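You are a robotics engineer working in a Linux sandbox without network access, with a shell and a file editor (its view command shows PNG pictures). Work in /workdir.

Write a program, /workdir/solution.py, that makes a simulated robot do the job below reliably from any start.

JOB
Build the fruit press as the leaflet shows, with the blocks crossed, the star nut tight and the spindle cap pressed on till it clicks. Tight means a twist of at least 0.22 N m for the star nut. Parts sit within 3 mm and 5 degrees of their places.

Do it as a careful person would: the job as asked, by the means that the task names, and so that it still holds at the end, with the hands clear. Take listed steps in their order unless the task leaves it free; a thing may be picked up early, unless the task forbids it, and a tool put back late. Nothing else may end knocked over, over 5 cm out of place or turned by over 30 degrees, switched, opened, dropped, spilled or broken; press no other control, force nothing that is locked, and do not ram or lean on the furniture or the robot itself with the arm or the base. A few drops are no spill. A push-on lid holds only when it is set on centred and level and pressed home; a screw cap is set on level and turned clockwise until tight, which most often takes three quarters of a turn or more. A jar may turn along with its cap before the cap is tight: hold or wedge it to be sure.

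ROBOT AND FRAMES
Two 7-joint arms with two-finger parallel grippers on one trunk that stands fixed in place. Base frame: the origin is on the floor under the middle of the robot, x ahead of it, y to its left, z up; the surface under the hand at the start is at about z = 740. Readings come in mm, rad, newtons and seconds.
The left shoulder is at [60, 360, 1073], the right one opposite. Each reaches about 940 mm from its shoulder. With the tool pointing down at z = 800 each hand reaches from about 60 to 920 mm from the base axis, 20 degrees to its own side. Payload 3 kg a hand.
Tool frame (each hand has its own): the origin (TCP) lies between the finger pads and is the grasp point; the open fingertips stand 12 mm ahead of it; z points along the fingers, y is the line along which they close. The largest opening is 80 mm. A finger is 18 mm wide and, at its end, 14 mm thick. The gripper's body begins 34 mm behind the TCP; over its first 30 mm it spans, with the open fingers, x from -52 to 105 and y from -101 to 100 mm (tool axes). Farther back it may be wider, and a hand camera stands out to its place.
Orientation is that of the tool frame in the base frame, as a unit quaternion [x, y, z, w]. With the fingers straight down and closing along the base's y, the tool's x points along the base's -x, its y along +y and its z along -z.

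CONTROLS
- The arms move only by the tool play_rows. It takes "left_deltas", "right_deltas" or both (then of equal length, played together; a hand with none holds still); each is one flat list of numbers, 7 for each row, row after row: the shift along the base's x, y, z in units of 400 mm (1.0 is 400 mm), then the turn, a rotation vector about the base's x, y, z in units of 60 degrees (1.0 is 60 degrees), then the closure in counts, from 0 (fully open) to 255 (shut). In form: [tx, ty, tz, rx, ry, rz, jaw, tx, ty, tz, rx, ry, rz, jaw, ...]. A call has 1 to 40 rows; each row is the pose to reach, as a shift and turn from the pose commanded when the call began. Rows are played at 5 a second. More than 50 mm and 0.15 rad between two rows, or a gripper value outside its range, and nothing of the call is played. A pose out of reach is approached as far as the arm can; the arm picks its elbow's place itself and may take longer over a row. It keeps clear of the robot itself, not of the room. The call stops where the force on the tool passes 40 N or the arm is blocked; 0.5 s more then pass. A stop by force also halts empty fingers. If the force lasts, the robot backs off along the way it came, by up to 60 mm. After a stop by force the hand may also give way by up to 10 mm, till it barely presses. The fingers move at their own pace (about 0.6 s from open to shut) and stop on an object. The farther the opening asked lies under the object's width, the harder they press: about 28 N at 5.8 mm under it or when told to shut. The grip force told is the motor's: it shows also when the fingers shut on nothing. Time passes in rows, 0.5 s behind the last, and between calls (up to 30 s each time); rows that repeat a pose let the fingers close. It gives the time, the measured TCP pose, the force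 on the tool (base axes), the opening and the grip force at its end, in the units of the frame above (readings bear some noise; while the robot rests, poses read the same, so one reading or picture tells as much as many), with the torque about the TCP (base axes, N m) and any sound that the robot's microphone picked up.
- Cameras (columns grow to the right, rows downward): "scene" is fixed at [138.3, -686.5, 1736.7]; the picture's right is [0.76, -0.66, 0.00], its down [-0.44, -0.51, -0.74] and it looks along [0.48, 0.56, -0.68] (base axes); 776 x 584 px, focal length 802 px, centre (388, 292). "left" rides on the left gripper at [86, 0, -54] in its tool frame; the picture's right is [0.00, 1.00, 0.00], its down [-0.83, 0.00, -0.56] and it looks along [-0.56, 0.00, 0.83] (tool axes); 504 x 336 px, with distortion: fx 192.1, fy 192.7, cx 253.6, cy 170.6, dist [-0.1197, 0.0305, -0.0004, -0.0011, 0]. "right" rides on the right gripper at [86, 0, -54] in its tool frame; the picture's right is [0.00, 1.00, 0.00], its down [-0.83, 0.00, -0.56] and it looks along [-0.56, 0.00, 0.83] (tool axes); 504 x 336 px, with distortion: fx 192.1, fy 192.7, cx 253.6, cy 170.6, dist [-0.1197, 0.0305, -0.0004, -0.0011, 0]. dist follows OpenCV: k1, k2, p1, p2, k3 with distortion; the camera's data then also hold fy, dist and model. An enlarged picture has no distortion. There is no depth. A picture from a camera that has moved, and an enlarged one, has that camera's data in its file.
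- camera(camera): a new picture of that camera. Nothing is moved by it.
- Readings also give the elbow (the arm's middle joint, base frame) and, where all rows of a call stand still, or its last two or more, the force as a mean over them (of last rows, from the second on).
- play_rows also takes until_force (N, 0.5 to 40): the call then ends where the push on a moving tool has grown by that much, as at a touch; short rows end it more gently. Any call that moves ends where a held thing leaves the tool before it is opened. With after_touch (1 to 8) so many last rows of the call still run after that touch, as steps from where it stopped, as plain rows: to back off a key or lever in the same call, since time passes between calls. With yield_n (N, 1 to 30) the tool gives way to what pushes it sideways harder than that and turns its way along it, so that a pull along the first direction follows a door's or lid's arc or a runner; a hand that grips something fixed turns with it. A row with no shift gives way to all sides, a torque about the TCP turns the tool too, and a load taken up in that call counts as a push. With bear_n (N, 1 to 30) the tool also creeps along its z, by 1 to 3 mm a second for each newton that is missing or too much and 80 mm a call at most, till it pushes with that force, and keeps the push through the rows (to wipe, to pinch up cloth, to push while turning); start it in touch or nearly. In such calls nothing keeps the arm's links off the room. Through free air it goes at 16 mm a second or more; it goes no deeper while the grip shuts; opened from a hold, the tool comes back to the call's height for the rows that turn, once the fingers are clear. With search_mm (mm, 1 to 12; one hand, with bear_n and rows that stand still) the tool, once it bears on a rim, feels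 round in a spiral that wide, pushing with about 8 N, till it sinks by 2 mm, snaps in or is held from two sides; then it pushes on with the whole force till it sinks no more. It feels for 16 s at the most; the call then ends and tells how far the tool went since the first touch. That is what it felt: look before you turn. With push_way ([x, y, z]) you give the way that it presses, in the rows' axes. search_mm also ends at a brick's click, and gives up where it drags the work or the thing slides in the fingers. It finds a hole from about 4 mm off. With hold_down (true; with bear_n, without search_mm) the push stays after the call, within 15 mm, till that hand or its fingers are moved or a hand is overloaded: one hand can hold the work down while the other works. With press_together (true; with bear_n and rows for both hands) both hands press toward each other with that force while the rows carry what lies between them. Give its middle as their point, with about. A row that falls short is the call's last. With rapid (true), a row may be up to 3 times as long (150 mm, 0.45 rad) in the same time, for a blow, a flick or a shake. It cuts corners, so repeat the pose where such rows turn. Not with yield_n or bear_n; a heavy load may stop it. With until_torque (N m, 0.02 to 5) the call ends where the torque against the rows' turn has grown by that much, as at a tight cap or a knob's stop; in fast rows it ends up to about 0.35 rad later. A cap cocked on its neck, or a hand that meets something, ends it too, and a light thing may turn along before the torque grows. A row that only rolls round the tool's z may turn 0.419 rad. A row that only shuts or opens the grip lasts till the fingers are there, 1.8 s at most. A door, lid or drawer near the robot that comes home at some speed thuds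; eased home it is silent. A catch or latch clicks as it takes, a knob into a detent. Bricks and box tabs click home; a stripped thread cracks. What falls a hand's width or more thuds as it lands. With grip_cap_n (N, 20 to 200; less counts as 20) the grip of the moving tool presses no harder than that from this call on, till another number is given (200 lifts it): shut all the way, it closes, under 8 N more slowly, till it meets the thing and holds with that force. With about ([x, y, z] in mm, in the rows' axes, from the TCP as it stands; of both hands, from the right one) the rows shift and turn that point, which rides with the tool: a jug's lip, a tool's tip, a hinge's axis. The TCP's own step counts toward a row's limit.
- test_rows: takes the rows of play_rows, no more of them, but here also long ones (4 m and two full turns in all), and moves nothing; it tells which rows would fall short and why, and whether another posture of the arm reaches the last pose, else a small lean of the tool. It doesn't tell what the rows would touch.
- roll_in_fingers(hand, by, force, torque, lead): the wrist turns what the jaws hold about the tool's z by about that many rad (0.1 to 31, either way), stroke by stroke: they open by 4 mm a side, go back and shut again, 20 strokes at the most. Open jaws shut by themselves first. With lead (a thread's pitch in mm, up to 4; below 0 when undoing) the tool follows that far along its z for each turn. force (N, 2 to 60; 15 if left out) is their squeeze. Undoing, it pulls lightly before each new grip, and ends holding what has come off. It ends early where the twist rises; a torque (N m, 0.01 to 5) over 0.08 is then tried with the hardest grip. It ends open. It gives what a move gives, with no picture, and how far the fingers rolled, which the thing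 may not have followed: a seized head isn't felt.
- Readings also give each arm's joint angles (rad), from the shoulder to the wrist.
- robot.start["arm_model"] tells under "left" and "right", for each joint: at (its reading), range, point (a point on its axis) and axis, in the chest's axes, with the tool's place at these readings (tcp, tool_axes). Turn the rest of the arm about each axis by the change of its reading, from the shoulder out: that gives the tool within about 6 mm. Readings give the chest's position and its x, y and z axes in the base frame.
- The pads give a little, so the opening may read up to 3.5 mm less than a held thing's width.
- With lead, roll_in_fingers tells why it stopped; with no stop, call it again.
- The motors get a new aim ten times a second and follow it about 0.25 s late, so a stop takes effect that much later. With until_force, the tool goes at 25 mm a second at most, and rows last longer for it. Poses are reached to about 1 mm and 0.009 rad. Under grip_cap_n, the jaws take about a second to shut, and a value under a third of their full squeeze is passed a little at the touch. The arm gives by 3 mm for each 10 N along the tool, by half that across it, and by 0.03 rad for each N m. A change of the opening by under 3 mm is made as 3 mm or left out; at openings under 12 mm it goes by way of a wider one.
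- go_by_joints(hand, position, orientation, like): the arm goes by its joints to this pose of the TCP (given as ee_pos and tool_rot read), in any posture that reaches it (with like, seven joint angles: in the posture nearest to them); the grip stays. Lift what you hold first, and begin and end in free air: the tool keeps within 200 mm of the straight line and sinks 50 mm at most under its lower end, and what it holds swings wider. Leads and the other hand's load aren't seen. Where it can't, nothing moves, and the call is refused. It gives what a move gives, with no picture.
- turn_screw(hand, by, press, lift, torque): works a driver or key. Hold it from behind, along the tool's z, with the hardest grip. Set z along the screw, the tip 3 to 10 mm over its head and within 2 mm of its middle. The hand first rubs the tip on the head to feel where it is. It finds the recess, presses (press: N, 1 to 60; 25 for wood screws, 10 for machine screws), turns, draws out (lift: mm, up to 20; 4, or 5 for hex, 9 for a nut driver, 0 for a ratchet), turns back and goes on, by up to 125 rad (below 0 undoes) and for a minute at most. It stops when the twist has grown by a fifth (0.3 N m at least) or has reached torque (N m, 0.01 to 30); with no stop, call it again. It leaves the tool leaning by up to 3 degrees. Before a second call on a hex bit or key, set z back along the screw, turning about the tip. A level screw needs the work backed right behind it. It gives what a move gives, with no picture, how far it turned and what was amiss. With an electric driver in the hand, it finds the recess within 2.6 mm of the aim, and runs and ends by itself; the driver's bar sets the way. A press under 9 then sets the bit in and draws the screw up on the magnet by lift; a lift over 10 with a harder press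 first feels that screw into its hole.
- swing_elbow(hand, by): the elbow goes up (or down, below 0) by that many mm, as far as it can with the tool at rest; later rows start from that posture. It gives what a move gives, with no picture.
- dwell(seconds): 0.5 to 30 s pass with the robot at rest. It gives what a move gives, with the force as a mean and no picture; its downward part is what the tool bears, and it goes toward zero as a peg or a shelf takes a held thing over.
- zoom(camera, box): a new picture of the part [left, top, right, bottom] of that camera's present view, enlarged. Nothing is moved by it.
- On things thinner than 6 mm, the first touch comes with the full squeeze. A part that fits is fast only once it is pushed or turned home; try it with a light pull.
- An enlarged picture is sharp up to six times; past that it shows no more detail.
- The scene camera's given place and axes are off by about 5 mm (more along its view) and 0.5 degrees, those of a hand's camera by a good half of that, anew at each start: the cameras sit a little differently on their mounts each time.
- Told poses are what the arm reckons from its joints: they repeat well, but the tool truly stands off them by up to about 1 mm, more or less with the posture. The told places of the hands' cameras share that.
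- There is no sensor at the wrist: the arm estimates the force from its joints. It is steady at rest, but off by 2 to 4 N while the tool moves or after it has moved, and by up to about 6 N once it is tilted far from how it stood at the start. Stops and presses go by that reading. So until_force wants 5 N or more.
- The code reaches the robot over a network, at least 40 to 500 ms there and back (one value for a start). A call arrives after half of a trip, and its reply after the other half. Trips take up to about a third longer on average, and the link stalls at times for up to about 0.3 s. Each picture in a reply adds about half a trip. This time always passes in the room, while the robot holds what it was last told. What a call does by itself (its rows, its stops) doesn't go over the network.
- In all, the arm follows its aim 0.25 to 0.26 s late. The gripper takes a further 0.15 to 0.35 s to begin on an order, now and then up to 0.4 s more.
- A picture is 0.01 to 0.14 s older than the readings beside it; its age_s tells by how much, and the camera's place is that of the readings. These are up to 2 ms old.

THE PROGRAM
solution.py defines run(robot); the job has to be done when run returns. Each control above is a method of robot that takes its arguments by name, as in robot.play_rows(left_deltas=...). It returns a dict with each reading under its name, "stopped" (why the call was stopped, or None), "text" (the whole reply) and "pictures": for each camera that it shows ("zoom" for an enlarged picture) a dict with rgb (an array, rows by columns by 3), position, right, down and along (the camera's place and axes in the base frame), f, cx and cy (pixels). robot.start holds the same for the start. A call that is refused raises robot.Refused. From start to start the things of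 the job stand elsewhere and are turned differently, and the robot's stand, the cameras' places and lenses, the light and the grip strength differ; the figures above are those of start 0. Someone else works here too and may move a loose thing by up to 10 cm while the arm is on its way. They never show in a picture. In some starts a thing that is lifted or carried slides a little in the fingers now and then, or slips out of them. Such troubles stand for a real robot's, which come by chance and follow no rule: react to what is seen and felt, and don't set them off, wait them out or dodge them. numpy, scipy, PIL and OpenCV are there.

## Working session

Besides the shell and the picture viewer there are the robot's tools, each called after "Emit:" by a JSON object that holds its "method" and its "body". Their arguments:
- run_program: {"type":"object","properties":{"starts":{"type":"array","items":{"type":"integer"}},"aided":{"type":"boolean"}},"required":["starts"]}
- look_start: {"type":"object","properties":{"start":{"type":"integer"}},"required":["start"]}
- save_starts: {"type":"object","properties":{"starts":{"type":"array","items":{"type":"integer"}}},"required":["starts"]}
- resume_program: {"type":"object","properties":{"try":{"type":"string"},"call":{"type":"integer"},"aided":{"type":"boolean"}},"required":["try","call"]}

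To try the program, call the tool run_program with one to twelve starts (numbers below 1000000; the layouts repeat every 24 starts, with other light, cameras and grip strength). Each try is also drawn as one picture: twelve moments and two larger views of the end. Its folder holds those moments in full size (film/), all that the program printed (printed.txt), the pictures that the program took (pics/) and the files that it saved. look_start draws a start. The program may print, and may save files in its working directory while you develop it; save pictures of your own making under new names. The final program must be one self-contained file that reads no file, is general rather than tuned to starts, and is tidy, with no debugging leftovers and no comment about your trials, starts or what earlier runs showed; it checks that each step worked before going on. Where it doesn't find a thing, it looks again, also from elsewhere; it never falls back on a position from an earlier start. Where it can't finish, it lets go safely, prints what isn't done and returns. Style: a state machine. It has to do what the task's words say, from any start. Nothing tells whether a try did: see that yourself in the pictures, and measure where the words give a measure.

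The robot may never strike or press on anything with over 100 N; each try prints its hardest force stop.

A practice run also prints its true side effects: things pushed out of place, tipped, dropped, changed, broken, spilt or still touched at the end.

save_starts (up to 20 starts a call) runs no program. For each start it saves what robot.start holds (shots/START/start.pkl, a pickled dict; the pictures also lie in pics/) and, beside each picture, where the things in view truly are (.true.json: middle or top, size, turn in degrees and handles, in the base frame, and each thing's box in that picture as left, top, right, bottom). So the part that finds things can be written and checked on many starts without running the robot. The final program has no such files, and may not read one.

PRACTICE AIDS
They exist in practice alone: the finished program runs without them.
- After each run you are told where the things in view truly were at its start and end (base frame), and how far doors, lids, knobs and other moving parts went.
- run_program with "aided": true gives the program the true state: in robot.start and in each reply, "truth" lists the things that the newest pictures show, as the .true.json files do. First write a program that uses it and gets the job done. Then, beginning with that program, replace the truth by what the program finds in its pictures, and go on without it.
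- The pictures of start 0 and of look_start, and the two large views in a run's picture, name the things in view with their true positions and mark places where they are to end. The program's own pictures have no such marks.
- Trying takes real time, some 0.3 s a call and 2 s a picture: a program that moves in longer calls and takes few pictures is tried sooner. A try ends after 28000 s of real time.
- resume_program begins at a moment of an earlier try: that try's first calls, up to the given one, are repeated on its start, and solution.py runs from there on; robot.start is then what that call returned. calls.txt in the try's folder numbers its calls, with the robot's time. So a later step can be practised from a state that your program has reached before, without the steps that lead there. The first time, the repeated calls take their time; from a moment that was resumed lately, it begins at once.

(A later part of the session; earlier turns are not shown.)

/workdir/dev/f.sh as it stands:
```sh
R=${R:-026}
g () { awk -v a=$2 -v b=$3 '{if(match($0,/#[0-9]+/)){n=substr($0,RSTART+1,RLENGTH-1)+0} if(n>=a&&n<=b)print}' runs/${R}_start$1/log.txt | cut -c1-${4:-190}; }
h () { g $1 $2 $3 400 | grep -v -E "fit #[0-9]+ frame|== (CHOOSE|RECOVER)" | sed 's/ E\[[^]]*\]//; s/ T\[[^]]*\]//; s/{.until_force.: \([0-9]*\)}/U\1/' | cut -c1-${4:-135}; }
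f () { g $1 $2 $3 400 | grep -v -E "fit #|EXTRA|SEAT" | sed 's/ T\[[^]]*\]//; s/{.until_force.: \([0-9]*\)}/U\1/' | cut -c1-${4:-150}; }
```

```bash
cd /workdir; sed -n 294,308p src/h_builder.py; cat src/e_parts.py src/f_bench.py
```

```text
            views.append(arm.look(bounds))
        sighting = pinpoint(views, shape, thing.pose, 0.0 if thing.is_round else 0.2, self.bench.screens(thing.middle, without=thing))
        if sighting.score + sighting.closure < 0.9:
            raise Trouble(f"the {thing.kind.name} is not there", missing=thing)
        thing.pose, thing.doubtful, thing.examined = sighting.pose, False, True
        return State.CHOOSE

    def pick(self):
        job = self.job
        arm, thing, grip = job.arm, job.thing, job.grip
        planned, on_board = thing.pose, thing.kind is STAVE and thing.pose[2, 3] > TABLE + 5 and abs(thing.pose[2, 2]) > 0.999
        rises = (0, 0, 0) if on_board else (3 if thing.examined else 10, 2, 1)
        self.take_turn(arm)
        arm.opening = min(grip.width + grip.slack, FULL_OPENING)
        try:
# ---------------------------------------------------------------------------------------------
# The parts and the leaflet's steps

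@dataclass(eq=False)
class Grip:
    tool: np.ndarray        # the TCP in the part's axes
    width: float            # of the part between the pads
    slack: float            # how much wider the jaws stand open round it
    cost: float = 0.0
    builds: bool = True     # False for a grip that only serves to set the part aside

    def __post_init__(self):
        self.skin = apply(self.tool, hand_skin(min(self.width + self.slack, FULL_OPENING)))


def low_tool(x, yaw, lean, gap=2.0):
    """The hand's pose whose fingertips reach down to that gap over the surface."""
    return hand_pose((x, 0, gap + 12 * np.cos(lean) + 9 * abs(np.sin(lean))), yaw, lean)


@dataclass(eq=False)
class Lie:
    """A way to rest on a level surface."""
    pose: np.ndarray        # of the part, from the spot of the surface under its middle
    period: float           # the turn after which it looks the same; 0 if it is round
    slant: float = 0.0      # how far it is tipped while it is laid down


@dataclass(eq=False)
class Kind:
    name: str
    shape: Shape
    period: float           # as in its upright lie
    least: float            # the score that a sighting needs
    grips: list = field(default_factory=list)
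    spots: np.ndarray = None        # where its colour shows
    tint: callable = None           # tells from the colours there whether it can be this kind
    toppled: list = field(default_factory=list)     # its lies besides the upright one
    reversible: bool = False        # it is the same upside down

    def __post_init__(self):
        self.skin, self.lies = self.shape.skin(), [Lie(np.eye(4), self.period), *self.toppled]
        self.shifting_grips = []        # which only serve to move it while it lies toppled
        for lie in self.toppled:
            length, width, height = np.ptp(apply(lie.pose, self.shape.bounds), axis=0)
            self.shifting_grips += [Grip(inv(lie.pose) @ low_tool(x, yaw, rad(lean), max(1.5, height - 20)), width, 12, 1.0, False)
                                    for x in (0, -25)[:1 + (length > 60)] for yaw in (0, PI) for lean in (0, 25)]

    def twins(self, where):
        """All poses that stand for the same place and have the same end up."""
        return [where @ upright((0, 0, 0), turn) for turn in np.arange(0, 2 * PI - 1e-6, self.period or rad(10))]

    def likenesses(self, where):
        """The twins, and for a reversible part those upside down as well."""
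        upside_down = where @ pose((0, 0, self.skin[:, 2].max()), (PI, 0, 0))
        return self.twins(where) + (self.twins(upside_down) if self.reversible else [])


def redness(colours):
    red, green, blue = np.moveaxis(colours, -1, 0)
    return (red - green - 1.2 * abs(green - blue)) / (red + green + blue + 30)


def yellowness(colours):
    return np.median(colours[:, 0] - colours[:, 2])


def is_red(colours):
    return np.median(redness(colours)) > 0.07


def is_warm(colours):
    red, green, blue = np.median(colours, axis=0)
    return red > 1.15 * blue and red > 0.9 * green and green > 0.9 * blue


def is_dotted(colours):
    return colours.mean(1).std() > 0.06 * colours.mean() and np.median(redness(colours)) < 0.05


def is_black(colours):
    colour = np.median(colours, axis=0)
    return colour.max() < 85 and np.ptp(colour) < 8 + 0.3 * colour.max()


def low_grips(width, slack, yaw=0.0, ahead=0.0, gap=2.0, cost=0.0, builds=True):
    return [Grip(upright((0, 0, 0), yaw) @ low_tool(ahead, 0, lean, gap), width, slack, cost + extra, builds and lean >= 0)
            for lean, extra in zip(rad([-25, 0, 15, 28, 40]), (0.6, 0.3, 0.0, 0.1, 0.3))]


def raising_grips(lying, width, gap):
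    """Grips near the end of a long part that lies in that pose, by which it can be stood on end or laid down."""
    return [Grip(inv(lying) @ low_tool(-28, yaw, rad(lean), gap), width, 12, 2.0, builds=False)
            for yaw, lean in ((0, -28), (PI, 45))]


STAVE_FLAT = Lie(pose((40, 0, 4.05), (0, -PI / 2, 0)) @ upright((0, 0, 0), PI / 2), PI)
STAVE_ON_EDGE = Lie(pose((40, 0, 14.05), (0, -PI / 2, 0)), PI)
BLOCK_ON_SIDE = Lie(pose((0, 9, 15), (PI / 2, 0, 0)), PI)
BLOCK_ON_END = Lie(pose((9, 0, 43), (0, -PI / 2, 0)), PI)
CAP_UPTURNED = Lie(pose((0, 0, 18.5), (0, PI, 0)), 0)
CAP_ON_SIDE = Lie(pose((9.25, 0, 11.1), (0, -PI / 2, 0)), 2 * PI, slant=rad(-10))

FRAME_KIND = Kind("frame", FRAME, PI / 5, 0.6,
                  [Grip(upright((SLOT_RADIUS, 0, 0), yaw) @ hand_pose((2, 0, 107), 0, rad(45)), 13.6, 12) for yaw in (PI / 2, -PI / 2)])
RACK_KIND = Kind("rack", RACK, 2 * PI, 0.45)
SURROUNDINGS = Kind("surroundings", surroundings_shape(), 2 * PI, 1.0)
FULL_RACK = Kind("rack", LOADED_RACK, 2 * PI, 0.5, [], at_height(rectangle(-170, -100, -80, 80), 0), is_warm)
DRAIN = Kind("drain plate", drain_shape(), 0, 0.55, [Grip(hand_pose((3, 0, 20.5), 0, rad(38)), 25.4, 10)],
             at_height(np.vstack([circle(radius, 20) for radius in (20, 27, 34, 41)]), 4), is_dotted)
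HALF_PLATE = Kind("half plate", half_plate_shape(), 2 * PI, 0.7,
                  [Grip(hand_pose((0, 23.5, 47), PI / 2, rad(15)), 21.8, 5),
                   *(Grip(hand_pose((0, 30, 42), yaw, rad(lean)), width, 12, builds=False) for lean in (0, 20, 35)
                     for yaw, width in ((0, 28.2), (PI / 2, 21.8), (PI, 28.2), (-PI / 2, 21.8)))],
                  at_height([(30, 8), (-30, 8), (25, 25), (-25, 25)], 11.8), is_warm)
STAVE = Kind("stave", stave_shape(), PI, 0.55,
             [Grip(hand_pose((3, 0, 77), 0, rad(38)), 8, 8), Grip(hand_pose((0, 4, 74), PI / 2, rad(38)), 28.1, 10, 2.0, False),
              *raising_grips(STAVE_FLAT.pose, 28.1, 1.5), *raising_grips(STAVE_ON_EDGE.pose, 8, 7.0)],
             np.array([(x, 0, z) for x in (-7, 7) for z in (40, 55, 70)], float), is_warm,
             [STAVE_FLAT, STAVE_ON_EDGE], reversible=True)
BLOCK = Kind("block", block_shape(), PI, 0.72,
             [Grip(hand_pose((12, 0, 20), 0, rad(25)), 30, 7),
              *(Grip(hand_pose((0, 0, 17), 0, rad(lean)), 30, 12, builds=False) for lean in (0, 35)),
              *raising_grips(BLOCK_ON_SIDE.pose, 18, 7.0), *raising_grips(np.eye(4), 30, 2.0)],
             at_height([(x, y) for x in (-35, -20, 20, 35) for y in (-7, 7)], 18), is_warm,
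             [BLOCK_ON_SIDE, BLOCK_ON_END], reversible=True)
WASHER = Kind("washer", washer_shape(), 0, 0.76,
              low_grips(32.2, 12) + low_grips(32.2, 12, ahead=4, gap=0.5, cost=0.5, builds=False)[2:],
              at_height(circle(12, 12), 10), is_warm)
NUT = Kind("star nut", nut_shape(), PI / 2, 0.66,
           low_grips(57.8, 10) + low_grips(45.9, 10, PI / 4, ahead=19, cost=0.5, builds=False)[2:]
           + low_grips(13, 10, ahead=27, cost=1.0, builds=False),
           at_height(np.vstack([circle(radius, 4, -PI / 4, 7 * PI / 4) for radius in (11, 17, 23)]), 17), is_red)
CAP = Kind("spindle cap", cap_shape(), 0, 0.72,
           low_grips(22.2, 12) + [Grip(hand_pose((0, 0, z), 0, rad(lean)) @ shift(z=-7.5), 22.2, 12, 2.0, builds)
                                  for z, lean, builds in ((9.5, 60, True), (8.0, 150, False))],
           at_height(circle(4, 8), 12), is_black, [CAP_UPTURNED, CAP_ON_SIDE])


@dataclass(eq=False)
class Step:
    number: int             # in the leaflet; steps of one number may be taken in any order
    kind: Kind
    seat: np.ndarray        # the part's pose in the frame's axes
    entry: float            # height of the part's foot where the frame begins to guide it
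    slide: float = 0.0      # the last bit of the way, which the fingers can't follow
    bow: tuple = ()         # lifts on the way down and how far along its y the part swerves there

    def accepts(self, seat):
        """Whether a part that sits so is within 3 mm and 5 degrees of its place."""
        turn = wrap(yaw_of(seat) - yaw_of(self.seat), self.kind.period) if self.kind.period else 0.0
        return apart(seat, self.seat)[0] <= 3 and abs(turn) <= rad(5)


STEPS = [
    Step(2, DRAIN, shift(z=FLOOR), SPINDLE_TOP, slide=31.0),
    *(Step(3, HALF_PLATE, upright((0, 0, FLOOR + 4), yaw), RING_TOP, bow=((26, 0), (20, 2), (11, 2), (7, 0.3)))
      for yaw in (0, PI)),
    *(Step(4, STAVE, upright((0, 0, FLOOR), angle) @ upright((SLOT_RADIUS, 0, 0), PI / 2), RING_TOP)
      for angle in np.arange(10) * PI / 5),
    Step(5, BLOCK, upright((0, 0, 110.0), PI / 2), SPINDLE_TOP),
    Step(6, BLOCK, shift(z=128.0), SPINDLE_TOP),
    Step(7, WASHER, shift(z=146.0), SPINDLE_TOP),
    NUT_STEP := Step(8, NUT, shift(z=167.0), SPINDLE_TOP),
    CAP_STEP := Step(9, CAP, shift(z=178.0), SPINDLE_TOP),
]
KINDS = list(dict.fromkeys(step.kind for step in STEPS))
WRENCH = Grip(hand_pose((0, 0, 16), PI / 4), 35.7, 24)      # the pads lie between the star nut's arms
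NUT_HOME, LEAD = 156.0, 2.0
TOUCH_GAP = 6.0
TOUCHES = [Grip(low_tool(0, 0, rad(lean), TOUCH_GAP), 0, 0, abs(lean) / 100) for lean in (-28, 0, 20, 40)]  # shut jaws over a spot


@dataclass(eq=False)
class Thing:
    kind: Kind
    pose: np.ndarray        # None while it is sought
    doubtful: bool = False  # it may be tipped, or not be there at all
    examined: bool = False  # from several sides, where it lies now
    shunned: list = field(default_factory=list)     # poses of the hand that failed to take it

    @property
    def middle(self):
        return apply(self.pose, self.kind.shape.bounds.mean(0))

    @property
    def is_round(self):
        return not self.kind.period and abs(self.pose[2, 2]) > 0.8


@dataclass(eq=False)
class Fitted:
    """A part that is built in and goes where the frame goes."""
    kind: Kind
    frame: Thing
    seat: np.ndarray

    @property
    def pose(self):
        return self.frame.pose @ self.seat


# ---------------------------------------------------------------------------------------------
# The bench: what stands where

TABLE, BOARD = 740.0, 750.0
FINE, COARSE = Plan((360, -720), (1060, 860), 1.0), Plan((480, -600), (1000, 640), 2.0)


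def disc(radius):
    return cv2.getStructuringElement(cv2.MORPH_ELLIPSE, (2 * round(radius) + 1,) * 2)


class Relief:
    """How high the given things reach over each spot of the table."""

    MARGINS = (0, 1, 3, 6, 12)

    def __init__(self, things):
        heights = np.full(FINE.x.shape, TABLE, np.float32)
        pieces = [apply(thing.pose, np.vstack([at_height(corners, z) for z in levels]))
                  for thing in things for corners, *levels in thing.kind.shape.pieces]
        for corners in sorted(pieces, key=lambda corners: corners[:, 2].max()):
            outline = np.round(16 * (corners[:, :2] - FINE.low) / FINE.cell)[:, ::-1].astype(np.int32)
            cv2.fillConvexPoly(heights, cv2.convexHull(outline), float(corners[:, 2].max()), shift=4)
        self.grown = {margin: cv2.dilate(heights, disc(margin)) for margin in self.MARGINS}

    def height(self, points, margin=0):
        return self.grown[margin][FINE.cells(points)]

    def overlap(self, points, margin):
        """How far the points have to rise to clear everything that is within the margin sideways."""
        return float((self.height(points, margin) - points[:, 2]).max())

    def crowding(self, points):
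        """0 for points that have room, more for tight ones and infinite for those that touch."""
        for margin, cost in ((12, 0.0), (6, 0.3), (3, 0.8), (1, 2.0), (0, 4.0)):
            if self.overlap(points, margin) < 0:
                return cost
        return np.inf


class Bench:
    """The frame, the rack, the loose parts and the ones built in."""

    def __init__(self):
        self.frame, self.rack = Thing(FRAME_KIND, None), Thing(RACK_KIND, None)
        self.loose = []
        self.built = {}                                 # step: fitted part
        self.vanished = []                              # things as they were last thought to stand
        self.tight = self.clicked = False
        self.room = np.zeros(COARSE.x.shape)            # how far bare surface extends round each spot

    @property
    def front(self):
        """How near to the robot the table is known to come."""
        return apply(self.rack.pose, RACK.bounds)[:, 0].min() - 10

    def press(self):
        return [] if self.frame.pose is None else [self.frame, *self.built.values()]

    def things(self, without=None):
        things = [*([] if without is self.frame else self.press()), self.rack, *self.loose]
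        return [thing for thing in things if thing is not without and thing.pose is not None]

    def forget(self, thing):
        if thing in self.loose:
            self.loose.remove(thing)
        self.vanished.append(Thing(thing.kind, thing.pose, examined=thing.examined))
        thing.pose = None

    def relief(self, without=None, besides=()):
        surroundings = [] if self.rack.pose is None else [Thing(SURROUNDINGS, self.rack.pose)]
        return Relief([*self.things(without), *besides, *surroundings])

    def screens(self, point, without=None, within=220.0):
        return [(thing.kind.shape, thing.pose) for thing in self.things(without)
                if norm((place_of(thing.pose) - point)[:2]) < within]

    def next_steps(self):
        """The open steps of the lowest number."""
        steps = [step for step in STEPS if step not in self.built]
        return [step for step in steps if step.number == steps[0].number]

    def lacking(self, kind):
        needed = sum(step.kind is kind and step not in self.built for step in STEPS)
        return needed - sum(thing.kind is kind for thing in self.loose)

    def note_room(self, view):
        """Marks the surface that this view from above shows without any edge."""
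        points = COARSE.points(TABLE + 4)
        flat = np.log(sample(view.image, view.pixels(points), cv2.BORDER_REPLICATE) + 25)
        slope = np.hypot(*(norm(cv2.Sobel(flat, cv2.CV_32F, *order), axis=2) for order in ((1, 0), (0, 1)))) / 8
        bare = (slope < 0.13) & view.sees(points.reshape(-1, 3), margin=4).reshape(slope.shape)
        room = COARSE.cell * cv2.distanceTransform(np.pad(bare, 1).astype(np.uint8), cv2.DIST_L2, 5)[1:-1, 1:-1]
        self.room = np.maximum(self.room, room)

    def sightings(self, kind, views, count, lie=None, least=None):
        """Where things of this kind seem to rest in that lie, the likeliest first."""
        relief, found, lie = self.relief(), [], lie or kind.lies[0]
        sketch, highest = sketch_of(kind.shape, lie.pose), BOARD + (3 if least is None else 23)
        for view in views:
            for spot in proposals(view, sketch, lie.period, TABLE + 5, count):
                support = BOARD if kind is FULL_RACK else max(relief.height(place_of(spot), 6), TABLE + 2)
                guess, screens = view.at_level(spot, support) @ lie.pose, self.screens(place_of(spot))
                if support > highest or view.sees(apply(guess, kind.shape.points), screens).mean() < 0.6:
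                    continue
                sighting = locate(view, kind.shape, guess, 4, 8, 0.08 if lie.period else 0, screens)
                if kind.tint is None or kind.tint(view.colours(apply(sighting.pose, kind.spots))):
                    sighting.pose = view.at_level(sighting.pose @ inv(lie.pose), support) @ lie.pose
                    found.append(sighting)
        return sorted((sighting for sighting in found if sighting.score >= (least or kind.least)), key=lambda s: -s.score)

    def is_yellower_than_rack(self, thing, views):
        points = apply(thing.pose, thing.kind.skin)
        top = points[points[:, 2] > points[:, 2].max() - 0.5]
        top, rack = (top + top.mean(0)) / 2, apply(self.rack.pose, RACK_SPOTS)
        ratios = [yellowness(view.colours(top)) / max(yellowness(view.colours(rack[view.sees(rack)])), 1)
                  for view in views if view.sees(top).all() and view.sees(rack).mean() > 0.3]
        return np.median(ratios or 0.0) > 1.2

    def credit(self, thing, views):
        """How well the thing's whole outline shows in the best two views; less where one was sought in vain."""
        middle = thing.middle
        found = [locate(view, thing.kind.shape, thing.pose, 4, 0, 0.05, self.screens(middle))
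                 for view in views if view.holds(view.pixels(middle))]
        merits = sorted((sighting.score + sighting.closure) / 2 for sighting in found
                        if sighting.count > 0.5 * max(other.count for other in found))
        doubts = [0.03 if other.examined else 0.15 for other in self.vanished
                  if other.kind is thing.kind and norm(other.middle - middle) < 15]
        return np.mean(merits[-2:] or 0.0) - sum(doubts)

    def is_vacant(self, thing):
        points = apply(thing.pose, thing.kind.skin)
        inner = thing.middle + 0.85 * (points - thing.middle)
        return np.mean(self.relief().height(inner) > points[:, 2].min() + 11) < 0.1

    def find_frame(self, views):
        for sighting in self.sightings(FRAME_KIND, views, 2)[:1]:
            def spout_redness(where):
                spout = apply(where, SPOUT)
                seen = [redness(view.colours(spout))[view.sees(spout, [(FRAME, where)], -8)] for view in views]
                return np.concatenate([*seen, [0.0]]).mean()
            self.frame.pose = max(FRAME_KIND.twins(sighting.pose), key=spout_redness)

    def find_rack(self, views):
        """Finds the rack with its staves still in it."""
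        for sighting in self.sightings(FULL_RACK, views, 2)[:1]:
            self.rack.pose = max((sighting.pose @ upright((0, 0, 0), turn) for turn in (0, PI)),
                                 key=lambda where: sum(locate(view, RACK, where, 4).evidence for view in views))
            self.loose += [Thing(STAVE, self.rack.pose @ slot) for slot in RACK_SLOTS]

    def find_parts(self, views):
        """Finds parts that stand upright, staves apart."""
        for kind in (DRAIN, HALF_PLATE, BLOCK, NUT, WASHER, CAP):
            for sighting in self.sightings(kind, views, 6) if self.lacking(kind) else ():
                thing = Thing(kind, sighting.pose, doubtful=bool(self.vanished))
                if self.lacking(kind) and self.is_vacant(thing):
                    self.loose.append(thing)

    def find_stray(self, kind, views):
        """Finds a part that may have fallen, toppled or come to lean on something."""
        things = [Thing(kind, sighting.pose) for lie in kind.lies for sighting in self.sightings(kind, views, 24, lie, 0.4)]
        things = [thing for thing in things if self.is_vacant(thing)]
        if kind is STAVE:
            things += [thing for slot in RACK_SLOTS for thing in [Thing(kind, self.rack.pose @ slot)]
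                       if all(norm(other.middle - thing.middle) > 20 for other in self.loose)]
            relief = self.relief()
            things = [thing for thing in things if relief.height(thing.middle) <= TABLE or self.is_yellower_than_rack(thing, views)]
        credits = [self.credit(thing, views) for thing in things]
        if max(credits, default=0.0) > 0.5:
            self.loose.append(things[np.argmax(credits)])
            self.loose[-1].doubtful = True
```

```bash
cd /workdir; cat src/g_plan.py
```

```text
# ---------------------------------------------------------------------------------------------
# Planning

HOVER = 60.0
ELBOW_ROOM = 150.0      # round the frame's axis, where no small part should lie
SMALL = (WASHER, NUT, CAP)
DRAGS = lattice(span(240, 10), span(240, 10))[:, :3]      # the shifts that a drag may pass through; the middle one is none
DRAG_LINKS = KDTree(DRAGS).sparse_distance_matrix(KDTree(DRAGS), 15).tocsr()
UNDERSIDE = FRAME_KIND.skin[FRAME_KIND.skin[:, 2] < 52] + (0, 0, 3)


@dataclass
class Hold:
    """A way to have a hand on a thing at some place."""
    cost: float
    arm: Arm
    grip: Grip
    pose: np.ndarray        # the twin of the thing's pose that the grip refers to


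@dataclass
class Job:
    """One thing to be carried to one place."""
    thing: Thing
    arm: Arm
    grip: Grip
    start: np.ndarray       # the twin of the thing's pose that the grip refers to
    target: np.ndarray      # the thing's pose at the end; in the frame's axes if it is built in
    step: Step = None
    cost: float = 0.0
    tries: int = 0
    gaugings: int = 0
    path: np.ndarray = None     # the shifts by which it gets there, if it is dragged

    @classmethod
    def joining(cls, thing, take, leave, step=None, axes=np.eye(4)):
        return cls(thing, take.arm, take.grip, take.pose, inv(axes) @ leave.pose, step, take.cost + leave.cost + take.grip.cost)


def cheapest(options):
    return min((option for option in options if option and option.cost < np.inf),
               key=lambda option: option.cost, default=None)


def hold_at(arm, grip, twins, relief, low=0.0, high=HOVER):
    """The easiest of the twins for this grip, with the hand between these two lifts."""
    tools, best = np.array(twins) @ grip.tool, None
    costs = np.maximum(*(arm.strain(shift(z=lift) @ tools) for lift in (low, high))) + 0.02 * abs(arm.posture(tools)[1] + PI / 2)
    for index in np.argsort(costs):
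        if costs[index] < (best.cost if best else np.inf):
            points = np.vstack([apply(twins[index], grip.skin), arm.forearm(tools[index])]) + (0, 0, low)
            best = cheapest([best, Hold(costs[index] + relief.crowding(points), arm, grip, twins[index])])
    return best


def swept(start, goal):
    """Points that the frame's underside passes through when it is drawn from one pose to the other."""
    return np.vstack([apply(start, UNDERSIDE) + share * place_of(goal - start) * (1, 1, 0) for share in np.linspace(0.1, 1, 10)])


class Planner:
    """Chooses hands, grips and places."""

    def __init__(self, bench, arms):
        self.bench, self.arms = bench, arms

    def holds(self, twins, relief, grips, low=0.0, high=HOVER, shunned=()):
        found = []
        for grip in grips:
            fresh = [twin for twin in twins if all(apart(twin @ grip.tool, tool)[1] > 0.2 for tool in shunned)]
            found += [hold_at(arm, grip, fresh, relief, low, high) for arm in self.arms if fresh]
        return sorted(filter(None, found), key=lambda hold: hold.cost + hold.grip.cost)

    def takes(self, thing, grips=None):
        twins, relief = thing.kind.likenesses(thing.pose), self.bench.relief(without=thing)
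        return self.holds(twins, relief, grips or thing.kind.grips, shunned=thing.shunned)

    def seatings(self, step, frame, relief, grips=None):
        grips = grips or [grip for grip in step.kind.grips if grip.builds]
        return self.holds(step.kind.twins(frame @ step.seat), relief, grips, step.slide, step.entry - step.seat[2, 3] + 25)

    def next_job(self):
        """Builds in a part of the first open step, or else sets one where that can be done."""
        bench, relief, steps = self.bench, self.bench.relief(), self.bench.next_steps()
        seatings = {step: self.seatings(step, bench.frame.pose, relief) for step in steps}
        takes = {thing: self.takes(thing) for thing in bench.loose if thing.kind is steps[0].kind}
        job = cheapest(Job.joining(thing, take, leave, step, bench.frame.pose)
                       for step in seatings for leave in seatings[step] for thing in takes for take in takes[thing]
                       if take.arm is leave.arm and take.grip is leave.grip)
        if job is None or job.cost > 4.5:
            aside = cheapest(self.set_aside(thing, takes[thing], sum(seatings.values(), [])) for thing in takes)
            job = aside if aside and (job is None or aside.cost + 3 < job.cost) else job
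        return job or cheapest(self.toward_raising(thing) for thing in takes if any(seatings.values()))

    def toward_raising(self, thing):
        """A job that turns a toppled thing over, or shifts it into the open, so that it can be set upright."""
        kind = thing.kind
        if not kind.toppled or thing.pose[2, 2] > 0.8:
            return None
        turning = [Hold(0.0, arm, grip, None) for arm in self.arms for grip in kind.grips]
        raising = [hold for hold in turning if abs(hold.grip.tool[2, 1]) < 0.1]
        return (self.set_aside(thing, self.takes(thing), raising, lies=kind.toppled)
                or self.set_aside(thing, self.takes(thing, kind.shifting_grips), turning, lies=kind.toppled))

    def reseat(self, job, grip):
        """Chooses the seat anew for a part that is held in that grip. Tells whether there is one."""
        frame, relief = self.bench.frame.pose, self.bench.relief(without=job.thing)
        best = cheapest(Job.joining(job.thing, leave, leave, step, frame) for step in self.bench.next_steps()
                        for leave in self.seatings(step, frame, relief, [grip]) if leave.arm is job.arm)
        if best:
            job.step, job.target = best.step, best.target
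        return best is not None

    def spare_place(self, job):
        """Where the held thing can be put down on bare surface, or None."""
        relief, kind = self.bench.relief(without=job.thing), job.thing.kind
        places = [twin for spot, lie in self.bare_places(kind, kind.lies, relief, [self.bench.frame.pose])
                  if norm(place_of(spot - job.target)[:2]) > 50 for twin in kind.likenesses(spot @ lie.pose)]
        hold = hold_at(job.arm, job.grip, places, relief, 3) if places else None
        return hold and hold.pose

    def wrench_hold(self, nut):
        """The hold on the star nut that allows the longest stroke."""
        holds = [Hold(arm.strain(tool) - arm.clockwise_room(tool), arm, WRENCH, twin)
                 for arm in self.arms for twin in NUT.twins(nut.pose) for tool in [twin @ WRENCH.tool]
                 if arm.strain(shift(z=30) @ tool) < 1]
        if not holds:
            raise Trouble("no hand can turn the star nut")
        return cheapest(holds)

    def bare_places(self, kind, lies, relief, frames):
        """Turned spots and lies that give a part bare surface under and round it, away from these poses of the frame."""
        bench = self.bench
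        spots = COARSE.points(TABLE + 2)[::10, ::10][bench.room[::10, ::10] > 22]
        spots[:, 2] = np.maximum(relief.height(spots), spots[:, 2])
        x, y, z = (spots - place_of(bench.rack.pose)).T
        for spot in spots[(x < 30) & (y > np.maximum(x + 80, 0) - 690) & (y < 220) & (z < 2)]:
            for lie in lies if all(norm((spot - place_of(frame))[:2]) > 170 for frame in frames) else ():
                for yaw in np.arange(0, lie.period or 0.1, rad(30)):
                    foot = at_height(apply(upright(spot, yaw) @ lie.pose, kind.skin)[:, :2], spot[2] + 1)
                    if bench.room[COARSE.cells(foot)].min() > 8 and foot[:, 0].min() > bench.front and relief.overlap(foot, 12) < 0:
                        yield upright(spot, yaw), lie

    def set_aside(self, thing, takes, sequels, frame=None, lies=None):
        """A job that leaves the thing where a hold like one of the sequels can take it, also once the frame has that pose."""
        if not takes or not sequels:
            return None
        frames = [self.bench.frame.pose] + ([] if frame is None else [frame])
        kind, best = thing.kind, None
        relief = self.bench.relief(without=thing, besides=[Thing(FRAME_KIND, frames[-1])])
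        later = {(hold.arm, hold.grip): hold.cost + hold.grip.cost for hold in sequels[::-1]}
        lies = lies or [kind.lies[0], *(lie for lie in kind.lies if lie.slant)]
        for spot, lie in self.bare_places(kind, lies, relief, frames):
            room = self.bench.room[COARSE.cells(apply(spot @ lie.pose, kind.skin))].min()
            detour = norm(place_of(spot) - thing.middle) / 1000 + 10 / max(room, 8)
            tipped = kind.likenesses(spot @ pose((0, 0, 6 * abs(lie.slant)), (0, lie.slant, 0)) @ lie.pose)
            job = cheapest(leave and Job.joining(thing, take, leave) for take in takes[:4]
                           for leave in [hold_at(take.arm, take.grip, tipped, relief)])
            if job and (best is None or job.cost + detour + min(later.values()) < best.cost):
                job.cost += detour + min((cost + again.cost for (arm, grip), cost in later.items()
                                          if (again := hold_at(arm, grip, kind.likenesses(spot @ lie.pose), relief))), default=np.inf)
                best = cheapest([best, job])
        return best

    def dragging_job(self, thing):
        """A job that draws a low thing, which no hand can take where it lies, over the surface to where one can."""
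        kind, relief, grips = thing.kind, self.bench.relief(without=thing), thing.kind.grips + thing.kind.shifting_grips
        if np.ptp(apply(thing.pose, kind.skin)[:, 2]) > 50 or self.takes(thing, grips):
            return None
        tolls, touches, routes, best = self.sliding_tolls(thing, relief), self.touches(thing, relief), [], None
        for touch in touches:
            tool = shift(z=-TOUCH_GAP) @ touch.pose @ touch.grip.tool
            tools = np.tile(tool, (len(DRAGS), 1, 1))
            tools[:, :3, 3] += DRAGS
            hands = np.vstack([apply(tool, hand_skin(0))[::3], touch.arm.forearm(tool)[::2]]) + DRAGS[:, None]
            extra = touch.arm.strain(tools) / 100 + sum(toll * (relief.height(hands, margin) > hands[..., 2]).any(1)
                                                       for margin, toll in ((6, 0.05), (1, 1e3)))
            routes.append(dijkstra(DRAG_LINKS.multiply(np.minimum(tolls + extra, 1e3)), indices=len(DRAGS) // 2,
                                   return_predecessors=True))
        costs = np.array([touch.cost + route[0] for touch, route in zip(touches, routes)] or [tolls + np.inf])
        for node in sorted(np.flatnonzero(~(DRAGS % 30).any(1)), key=costs.min(0).item):
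            choice, goal = costs[:, node].argmin(), shift(*DRAGS[node]) @ thing.pose
            if costs[choice, node] > (best.cost if best else 100):
                break
            for take in self.holds(kind.likenesses(goal), relief, grips)[:1]:
                touch, nodes = touches[choice], [node]
                while nodes[0] != len(DRAGS) // 2:
                    nodes.insert(0, routes[choice][1][nodes[0]])
                grip, cost = Grip(inv(thing.pose) @ touch.pose @ touch.grip.tool, 0, 0), costs[choice, node] + take.cost
                best = cheapest([best, Job(thing, touch.arm, grip, thing.pose, goal, cost=cost + take.grip.cost, path=DRAGS[nodes])])
        return best

    def sliding_tolls(self, thing, relief):
        """What a mm of way costs at each of the drag's shifts; more where the thing meets edges that nothing known explains."""
        bench, points = self.bench, apply(thing.pose, thing.kind.skin)
        feet = at_height((0.85 * points + 0.15 * thing.middle)[::4, :2], points[:, 2].min() + 6) + DRAGS[:, None]
        blocked = (relief.height(feet) > feet[..., 2]).mean(1)
        strange = (bench.room[COARSE.cells(feet)] == 0) & (bench.relief().height(feet, 12) <= TABLE)
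        passable = (blocked <= blocked[len(DRAGS) // 2]) & (feet[..., 0].min(1) > bench.front + 8)
        return np.where(passable, 0.01 + 0.3 * strange.mean(1) + blocked, np.inf)

    def touches(self, thing, relief):
        """The ways to have shut fingertips over the middle or an end of the thing's top."""
        points = apply(thing.pose, thing.kind.skin)
        top = points[points[:, 2] > points[:, 2].max() - 3]
        spot = np.append(top[:, :2].mean(0), top[:, 2].max())
        end = max(top - spot, key=norm) * (0.7, 0.7, 0)
        return [Hold(hold.cost + hold.grip.cost + norm(aside) / 30, hold.arm, hold.grip, hold.pose)
                for aside in (0 * end, end, -end) for yaw in np.arange(16) * PI / 8
                for hold in self.holds([upright(spot + aside, yaw)], relief, TOUCHES, -TOUCH_GAP, shunned=thing.shunned)]

    def frame_place(self):
        """Where the frame should be drawn to for the hands to reach all of it, and to have room beside it."""
        bench, here = self.bench, self.bench.frame.pose
        moves = lattice(-np.arange(0, 221, 10), span(42, 7))[:, :3]
        moves = moves[abs(moves[:, 1]) <= -0.6 * moves[:, 0]]
        places = np.array([shift(*move) @ here for move in moves])
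        small = [thing for thing in bench.loose if thing.kind in SMALL]
        relief = Relief([thing for thing in bench.things(without=bench.frame) if thing not in small])
        tracks = apply(here, at_height(FEET, 0)) + np.linspace(0, 1, 12)[:, None, None, None] * moves[:, None]
        room = bench.room[COARSE.cells(tracks)]
        for thing, reach in [(bench.frame, 112), *((thing, 60) for thing in small)]:
            room[norm((tracks - place_of(thing.pose))[..., :2], axis=-1) < reach] = 30
        room = room.min((0, 2))
        slant = wrap(np.arctan2(moves[:, 1], moves[:, 0]) - yaw_of(here), FRAME_KIND.period)
        costs = norm(moves, axis=1) / 400 * (1 + 3 * abs(slant)) - np.minimum(room, 30) / 30
        costs += [relief.crowding(swept(here, place)) for place in places]
        costs[(room < 16) | (tracks[-1, ..., 0].min(1) < bench.front + 10)] = np.inf
        costs[~moves.any(1)] = -1.5
        for kind in (HALF_PLATE, STAVE, BLOCK):
            grip, parts = kind.grips[0], [thing.pose for thing in bench.loose if thing.kind is kind]
            if not parts:
                continue
            arm = min(self.arms, key=lambda arm: norm(place_of(np.mean(parts, axis=0)) - arm.shoulder))
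            hands = np.vstack([apply(min(kind.twins(part), key=lambda twin: arm.posture(twin @ grip.tool)[0]), grip.skin)
                               for part in parts])
            gaps = KDTree(hands[hands[:, 2] < TABLE + 150, :2]).query(place_of(places)[:, :2])[0]
            costs += np.maximum(0, 80 - gaps) / 3
            for step in STEPS:
                if step.kind is kind and step not in bench.built:
                    tools = np.array([places @ twin @ grip.tool for twin in kind.twins(step.seat)])
                    strains = np.maximum(*(arm.strain(shift(8, 0, lift) @ tools) for lift in (0, 75))).min(0)
                    costs += 0.3 * np.minimum(strains, 5) ** 2
        places = places[np.argsort(costs)[:min(30, np.isfinite(costs).sum()) or 1]]
        return next((place for place in places if self.leaves_in_reach(place, small)), places[0])

    def leaves_in_reach(self, frame, things):
        """Whether those of the things that needn't make way can still be taken once the press is built at that pose."""
        press = [Thing(FRAME_KIND, frame), *(Thing(STAVE, frame @ step.seat) for step in STEPS if step.kind is STAVE)]
        relief = Relief([self.bench.rack, *press])
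        return all(self.holds(thing.kind.twins(thing.pose), relief, thing.kind.grips) for thing in things
                   if norm((thing.middle - place_of(frame))[:2]) > ELBOW_ROOM)

    def arranging_job(self, goal):
        """Clears the frame's way of small parts, then draws the frame to the goal; None once it is there."""
        bench, frame = self.bench, self.bench.frame
        way = place_of(goal - frame.pose) * (1, 1, 0)
        if way[0] > -15:
            return None
        for thing in bench.loose:
            if thing.kind in SMALL and (norm((thing.middle - place_of(goal))[:2]) <= ELBOW_ROOM
                                        or Relief([thing]).overlap(swept(frame.pose, goal), 12) > 0):
                step = next(step for step in STEPS if step.kind is thing.kind)
                job = self.set_aside(thing, self.takes(thing), self.seatings(step, goal, Relief([])), goal)
                if job:
                    return job
        near, far = Relief([thing for thing in bench.things() if thing is not frame]), bench.relief(without=frame)
        jobs = []
        for twin in FRAME_KIND.twins(frame.pose):
            slant = abs(wrap(yaw_of(twin) - np.arctan2(way[1], way[0])))
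            for take in self.holds([twin], near, FRAME_KIND.grips) if slant < rad(40) else ():
                leave = hold_at(take.arm, take.grip, [shift(*way) @ twin], far)
                if leave:
                    grip = Grip(inv(frame.pose) @ twin @ take.grip.tool, take.grip.width, take.grip.slack)
                    cost = take.cost + leave.cost + 4 * slant
                    jobs.append(Job(frame, take.arm, grip, frame.pose, shift(*way) @ frame.pose, cost=cost))
        return cheapest(jobs)
```

```bash
cd /workdir; R=039; . dev/f.sh; grep -E "^(==|!!|   JOB|JOB)" runs/039_start81/log.txt | awk '{if(match($0,/#[0-9]+/)){n=substr($0,RSTART+1,RLENGTH-1)+0} if(n>=425&&n<=830)print}' | cut -c1-170 | grep -v -E "== (CHOOSE|RECOVER|VERIFY|INSERT)"; cat dev/hooks.py | head -120
```

```text
== PICK #432 t945 cpu164 stave left grip 0 (745.8 289.3 750.0|0.0 -0.0 -179.9) -> (-45.8 33.3 59.5|0.0 -0.0 -126.0) cost 0.9
!! pick: the left arm stopped on its way: stopped in row 5 (left hand): the held thing left the tool; the commanded pose is now the measured one
== SURVEY #445 t969 cpu164
== PICK #480 t1030 cpu243 stave left grip 0 (820.8 289.5 750.0|0.0 -0.0 -179.9) -> (-45.8 33.3 59.5|0.0 -0.0 -126.0) cost 0.9
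== PICK #507 t1110 cpu246 stave left grip 0 (745.7 339.3 750.0|0.0 -0.0 -179.9) -> (17.5 53.9 59.5|-0.0 -0.0 162.0) cost 0.9
== PICK #535 t1164 cpu248 stave left grip 0 (820.7 339.5 750.0|0.0 -0.0 -179.9) -> (17.5 -53.9 59.5|-0.0 -0.0 18.0) cost 1.8
== EXAMINE #563 t1217 cpu251
!! examine: the stave is not there
== SURVEY #575 t1251 cpu261
== EXAMINE #614 t1319 cpu344
!! examine: the stave is not there
== SURVEY #624 t1383 cpu361
!! no stave is in sight
== SURVEY #662 t1452 cpu453
!! no stave is in sight
== SURVEY #700 t1549 cpu531
!! no stave is in sight
== SURVEY #738 t1645 cpu604
== EXAMINE #776 t1742 cpu672
== PICK #787 t1793 cpu685 stave left grip 0 (745.3 288.7 751.0|-0.1 -7.9 -179.6) -> (-17.5 53.9 59.5|-0.0 0.0 -162.0) cost 3.4
== PICK #820 t1876 cpu688 block right grip 0 (634.7 -262.9 742.0|-0.0 0.0 90.2) -> (-0.0 0.0 110.0|-0.0 0.0 90.0) cost 0.9


# ======== development harness ========
import pickle, sys, types, os, io, time
np.set_printoptions(suppress=True, linewidth=200, precision=2)
def P(T): return '(%.1f %.1f %.1f|%.1f %.1f %.1f)' % (*place_of(T), *np.degrees(rotvec_of(T)))
_G = globals()
def _table():
    t = {}
    for n, v in _G.items():
        if isinstance(v, type) and v.__module__ == __name__ or isinstance(v, Shape): t['g:' + n] = v
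        if isinstance(v, Kind):
            t['k:' + n] = v; t['s:' + n] = v.shape
            for i, g in enumerate(v.grips + v.shifting_grips): t['p:%s:%d' % (n, i)] = g
    for i, s in enumerate(STEPS): t['t:%d' % i] = s
    t['w'] = WRENCH
    for s in State: t['e:' + s.name] = s
    return t
class Spy:
    def __init__(self, robot): self._r = robot; self.n = 0; self.start = robot.start; self.Refused = robot.Refused; self.t = 0
    def __getattr__(self, name):
        f = getattr(self._r, name)
        def call(**k):
            self.n += 1
            try: r = self.last = f(**k)
            except self.Refused as e:
                self.n -= 1; LOG('!! REFUSED', name, str(e)[:400], {a: np.round(b, 2) for a, b in k.items() if a in ('position', 'orientation')}); raise
            if 't' in r: self.t = r['t']
            if name == 'play_rows':
                s = 'left' if 'left_deltas' in k else 'right'
                o = {a: b for a, b in k.items() if 'deltas' not in a}
                snd = r.get('sound') or r.get('sounds') or ''
                LOG('  #%d t%.0f %s rows %d %s -> %s F%s T%s w%.1f g%.0f E%s %s %s' % (self.n, self.t, s[0], len(k[s + '_deltas']) // 7, o or '', r[s + '_ee_pos'], r[s + '_contact_force'], r[s + '_ft_torque'], r[s + '_grip_width'], r[s + '_grip_force'], str(np.round(r[s + '_elbow']).astype(int)) + ' Q' + str(np.round(r[s + '_joint angles'], 1)), (r['stopped'] or '')[:70].replace('stopped in ', '').replace('the force on the tool changed by as much as was asked', 'touch'), snd))
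                x = [k + ': ' + str(v) for k, v in r.items() if not k.startswith(('left', 'right', 'chest', 'stop', 'text', 'pictures', 'truth')) and k != 't']; x and LOG('    EXTRA', x)
            elif name == 'zoom': r['pictures']['zoom']['n'] = self.n
            else: LOG('  #%d' % self.n, name, {a: np.round(b, 2) if a != 'hand' else b for a, b in k.items()}, r[k.get('hand', 'left') + '_joint angles'], r[k.get('hand', 'left') + '_elbow'], r['stopped'] or '', [k + ': ' + str(v) for k, v in r.items() if not k.startswith(('left', 'right', 'chest', 'stopped', 'text', 'pictures'))])
            return r
        return call
KEYS = set()
_log = open('log.txt', 'w', buffering=1)
def LOG(*a): _log.write(' '.join(map(str, a)) + '\n')
_print = print
def print(*a): _print(*a); LOG('!!', *a)
def dump(b, path):
    t = {id(v): k for k, v in _table().items()}; t[id(b.robot)] = 'robot'
    for a in b.arms.values(): t[id(a.lens)] = 'lens:' + a.side
    class Pk(pickle.Pickler):
        def persistent_id(self, o): return t.get(id(o))
    b.trouble = b.trouble and Trouble(str(b.trouble), getattr(b.trouble, 'suspect', None), getattr(b.trouble, 'missing', None))
    room = b.bench.room; b.bench.room = room.astype(np.float16)
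    with open(path, 'wb') as f: Pk(f).dump(b)
    b.bench.room = room
def load(robot, path):
    t = _table(); t['robot'] = robot
    for s, l in pickle.load(open(os.path.dirname(path) + '/lens.pkl', 'rb')).items(): t['lens:' + s] = l
    class Up(pickle.Unpickler):
        def persistent_load(self, k): return t.get(k)
    b = Up(open(path, 'rb')).load(); b.bench.room = b.bench.room.astype(float)
    b.bench.__dict__.setdefault('vanished', [])
    for a in b.arms.values(): a.joints = np.array(a.reply[a.side + '_joint angles']); a.__dict__.setdefault('model', pickle.load(open('/workdir/shots/0/start.pkl', 'rb'))['arm_model'][a.side])
    for x in b.bench.things(): x.__dict__.setdefault('shunned', [])
    if b.job and not hasattr(b.job, 'start'):
        j = b.job; turn = j.grasp @ inv(j.grip.tool); j.thing.pose = j.start = j.thing.pose @ turn; j.target = j.target @ turn; j.gaugings = 0; b.grasp_width = j.arm.width
        if b.held is not None: b.held = b.held @ turn
    return b
def name_of(shape): return next((v.name for v in _G.values() if isinstance(v, Kind) and v.shape is shape), 'x').split()[0]
_fit = fit
QUIET = [False]; HELD = []
_sh = Builder.has_slid
def has_slid(self, view, *a, **k):
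    HELD.append(view.tool @ self.held); h = self.held
    try:
        r = _sh(self, view, *a, **k)
        if r: LOG('!! SLID?', view.picture['n'], self.job.thing.kind.name, self.job.arm.width, self.grasp_width)
        return r
    finally: HELD.clear()
Builder.has_slid = has_slid
_ga = Builder.gauge
def gauge(self):
    h = self.held; r = _ga(self); LOG('!! GAUGED', P(self.held @ inv(h)), 'step', self.job.step and STEPS.index(self.job.step)); return r
Builder.gauge = gauge
_lg = Builder.let_go
def let_go(self):
    j = self.job
    if j.step and self.held is not None: LOG('   LETGO', j.thing.kind.name, P(inv(self.bench.frame.pose @ j.target) @ j.arm.tool @ self.held), 'roll %.2f %.2f stretch %.0f' % (j.arm.roll, *j.arm.posture(j.arm.tool)[::-1]))
    _lg(self)
Builder.let_go = let_go
def fit(views, shape, start, axes, spread, screens=(), **k):
    r = _fit(views, shape, start, axes, spread, screens, **k); self = views[0]
    n = self.picture.get('n'); key = (n, id(shape))
    if not QUIET[0] and n and (HELD or r.evidence > BEST.get(key, -1e9) + 1):
        BEST[key] = r.evidence
        LOG('    fit #%d %s %.2f/%d %s' % (n, name_of(shape), r.score, r.count, P(r.pose)), *(['d', (place_of(r.pose) - place_of(HELD[0] if HELD else start)).round(1), np.degrees(rotvec_of(inv(HELD[0] if HELD else start) @ r.pose)).round(1)] if HELD else []))
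        if not hasattr(self, 'ov'): self.ov = cv2.resize(np.ascontiguousarray(self.picture['rgb'][..., ::-1]), None, fx=2, fy=2, interpolation=cv2.INTER_CUBIC)
        for p in self.pixels(apply(r.pose, self.edges_of(shape, r.pose, screens)[0])):
            cv2.circle(self.ov, tuple(np.round((2 * p + .5) * 16).astype(int)), 14, (0, 255, 0) if shape is FRAME else (255, 0, 255), -1, cv2.LINE_AA, 4)
        cv2.imwrite('ov/%04d.jpg' % n, self.ov)
    return r
BEST = {}
_ss = Builder.sight_seat
def sight_seat(self, view, part, *a):
    h = part.seat; r = _ss(self, view, part, *a); LOG('   SEAT', part.kind.name, r, P(part.seat), P(inv(h) @ part.seat)); return r
Builder.sight_seat = sight_seat
def quiet(cls, name):
    f = getattr(cls, name)
    def g(*a, **k):
        q = QUIET[0]; QUIET[0] = True
        try: return f(*a, **k)
        finally: QUIET[0] = q
    setattr(cls, name, g)
for _n in ('find_frame', 'find_rack', 'find_parts', 'find_stray'): quiet(Bench, _n)
_look = Arm.look
def look(self, *a, **k):
    v = _look(self, *a, **k)
    pickle.dump((v.picture, self.mount, self.width), open('ov/%04d.pkl' % v.picture['n'], 'wb'))
    return v
Arm.look = look
def traced(name):
    f = getattr(Builder, name)
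    def g(self):
```

```bash
cd /workdir; R=039; . dev/f.sh; ls runs/039_start81/ov | awk -F. '{print $1}' | uniq | awk '$1>=563 && $1<=800' | tr '\n' ' '; cat dev/v6.py; g 81 776 800 170 | grep -v rows; cd dev; python v6.py 039_start81 779 783 786 791
```

```text
0563 0568 0571 0574 0580 0582 0587 0589 0594 0596 0600 0602 0607 0609 0612 0614 0617 0620 0623 0629 0631 0636 0638 0643 0645 0648 0650 0655 0657 0660 0662 0667 0669 0674 0676 0681 0683 0686 0688 0693 0695 0698 0700 0705 0707 0712 0714 0719 0721 0724 0726 0731 0733 0736 0738 0743 0745 0750 0752 0757 0759 0762 0764 0769 0771 0774 0776 0781 0784 0787 0791 0793 0795 import cv2,numpy as np,sys
r=sys.argv[1];ims=[cv2.resize(cv2.imread('/workdir/runs/%s/ov/%04d.jpg'%(r,int(n))),(756,504)) for n in sys.argv[2:]]
c=2 if len(ims)<=4 else 3
if c==3: ims=[cv2.resize(i,(600,400),interpolation=cv2.INTER_AREA) for i in ims]
while len(ims)%c: ims.append(ims[0]*0)
cv2.imwrite('/workdir/dev/m.png',np.vstack([np.hstack(ims[i:i+c]) for i in range(0,len(ims),c)]))
== CHOOSE #776 t1742 cpu672
== EXAMINE #776 t1742 cpu672
  #778 go_by_joints {'hand': 'right', 'position': array([ 430.84, -421.24, 1060.22]), 'orientation': array([-0.71,  0.71,  0.  ,  0.  ]), 'like': array([-0.16,  0.4 ,  0.
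    fit #781 stave 0.14/131 (741.4 302.5 770.0|-0.0 -0.0 178.4)
    fit #781 stave 0.43/124 (744.9 293.5 770.0|-0.0 -0.0 168.2)
    fit #781 stave 0.45/123 (744.5 293.7 770.0|-0.0 -0.0 166.5)
    fit #781 stave 0.47/126 (756.2 293.6 770.0|0.0 -0.0 171.7)
    fit #781 stave 0.50/123 (746.3 293.3 770.0|-0.0 -0.0 168.2)
    fit #784 stave 0.02/122 (741.0 301.7 770.0|-0.0 0.0 -175.3)
    fit #784 stave 0.58/125 (749.0 306.0 770.0|0.0 0.0 -179.8)
    fit #787 stave 0.23/133 (743.2 303.9 770.0|0.0 0.0 -178.2)
    fit #787 stave 0.39/121 (746.1 292.0 770.0|-0.0 -0.0 -171.4)
    fit #787 stave 0.42/121 (744.2 291.6 770.0|0.0 0.0 -173.3)
    fit #781 stave 0.59/268 (733.4 289.1 754.0|14.8 7.9 178.7)
    fit #781 stave 0.65/303 (733.3 289.3 754.0|14.8 7.6 178.9)
    fit #781 stave 0.67/316 (733.3 289.4 753.8|14.8 7.2 179.0)
    fit #781 stave 0.90/243 (744.6 288.7 751.1|-1.2 -7.8 -179.5)
    fit #781 stave 0.90/247 (745.4 288.6 751.0|-0.1 -7.9 -179.6)
    fit #781 stave 0.90/250 (745.3 288.7 751.0|-0.1 -7.9 -179.6)
   examined (745.3 288.7 751.0|-0.1 -7.9 -179.6)
== CHOOSE #787 t1793 cpu685
== PICK #787 t1793 cpu685 stave left grip 0 (745.3 288.7 751.0|-0.1 -7.9 -179.6) -> (-17.5 53.9 59.5|-0.0 0.0 -162.0) cost 3.4
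    fit #791 stave 0.97/120 (745.3 288.9 753.5|-0.1 -7.9 -179.5)
    fit #793 stave 0.98/105 (745.1 288.9 752.7|-0.1 -7.9 -179.6)
    fit #795 stave 0.82/110 (745.3 288.9 752.2|-0.1 -7.9 -179.3)
== INSERT #798 t1828 cpu686[ WARN:0@0.007] global loadsave.cpp:275 findDecoder imread_('/workdir/runs/039_start81/ov/0779.jpg'): can't open/read file: check file path/integrity
Traceback (most recent call last):
  File "/workdir/dev/v6.py", line 2, in <module>
    r=sys.argv[1];ims=[cv2.resize(cv2.imread('/workdir/runs/%s/ov/%04d.jpg'%(r,int(n))),(756,504)) for n in sys.argv[2:]]
                       ~~~~~~~~~~^^^^^^^^^^^^^^^^^^^^^^^^^^^^^^^^^^^^^^^^^^^^^^^^^^^^^^^^^^^^^^^^^
cv2.error: OpenCV(4.12.0) /io/opencv/modules/imgproc/src/resize.cpp:4208: error: (-215:Assertion failed) !ssize.empty() in function 'resize'
```

```bash
cd /workdir/dev; python v6.py 039_start81 781 784 787 791; cat q2.py
```

```text
from lib import *
# q2.py RUN CALL x y : candidates of find_stray
run,n=sys.argv[1],int(sys.argv[2]);at=np.array(sys.argv[3:5],float)
b=B(run+'/',n,'survey');bench=b.bench
ns=[k for k in sorted(int(os.path.basename(g)[:4]) for g in glob.glob(f'/workdir/runs/{run}/ov/*.pkl')) if k>n][:12]
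views=[V(run,k) for k in ns];kind=STAVE
ims=[]
for v in views:
    p=v.pixels(np.array([*at,745.]))
    if v.holds(p):
        im=np.ascontiguousarray(v.picture['rgb'][...,::-1]);x,y=p.astype(int)
        im=cv2.copyMakeBorder(im,60,60,60,60,0)[y:y+120,x:x+120];ims.append(cv2.resize(im,(360,360),interpolation=cv2.INTER_CUBIC))
        cv2.putText(ims[-1],str(v.picture['n']),(5,20),0,.6,(0,255,0))
tile(ims,3)
for lie in kind.lies:
    for s in bench.sightings(kind,views,24,lie,0.4):
        t=Thing(kind,s.pose);near=norm(t.middle[:2]-at)<40
        vac,pale=bench.is_vacant(t),bench.is_paler_than_rack(t,views)
        if near or (vac and pale): print('*' if near else ' ',kind.lies.index(lie),t.middle.round(),t.pose[:3,2].round(2),'%.2f %.2f'%(s.score,s.closure),vac,pale,'%.2f'%bench.credit(t,views))
```

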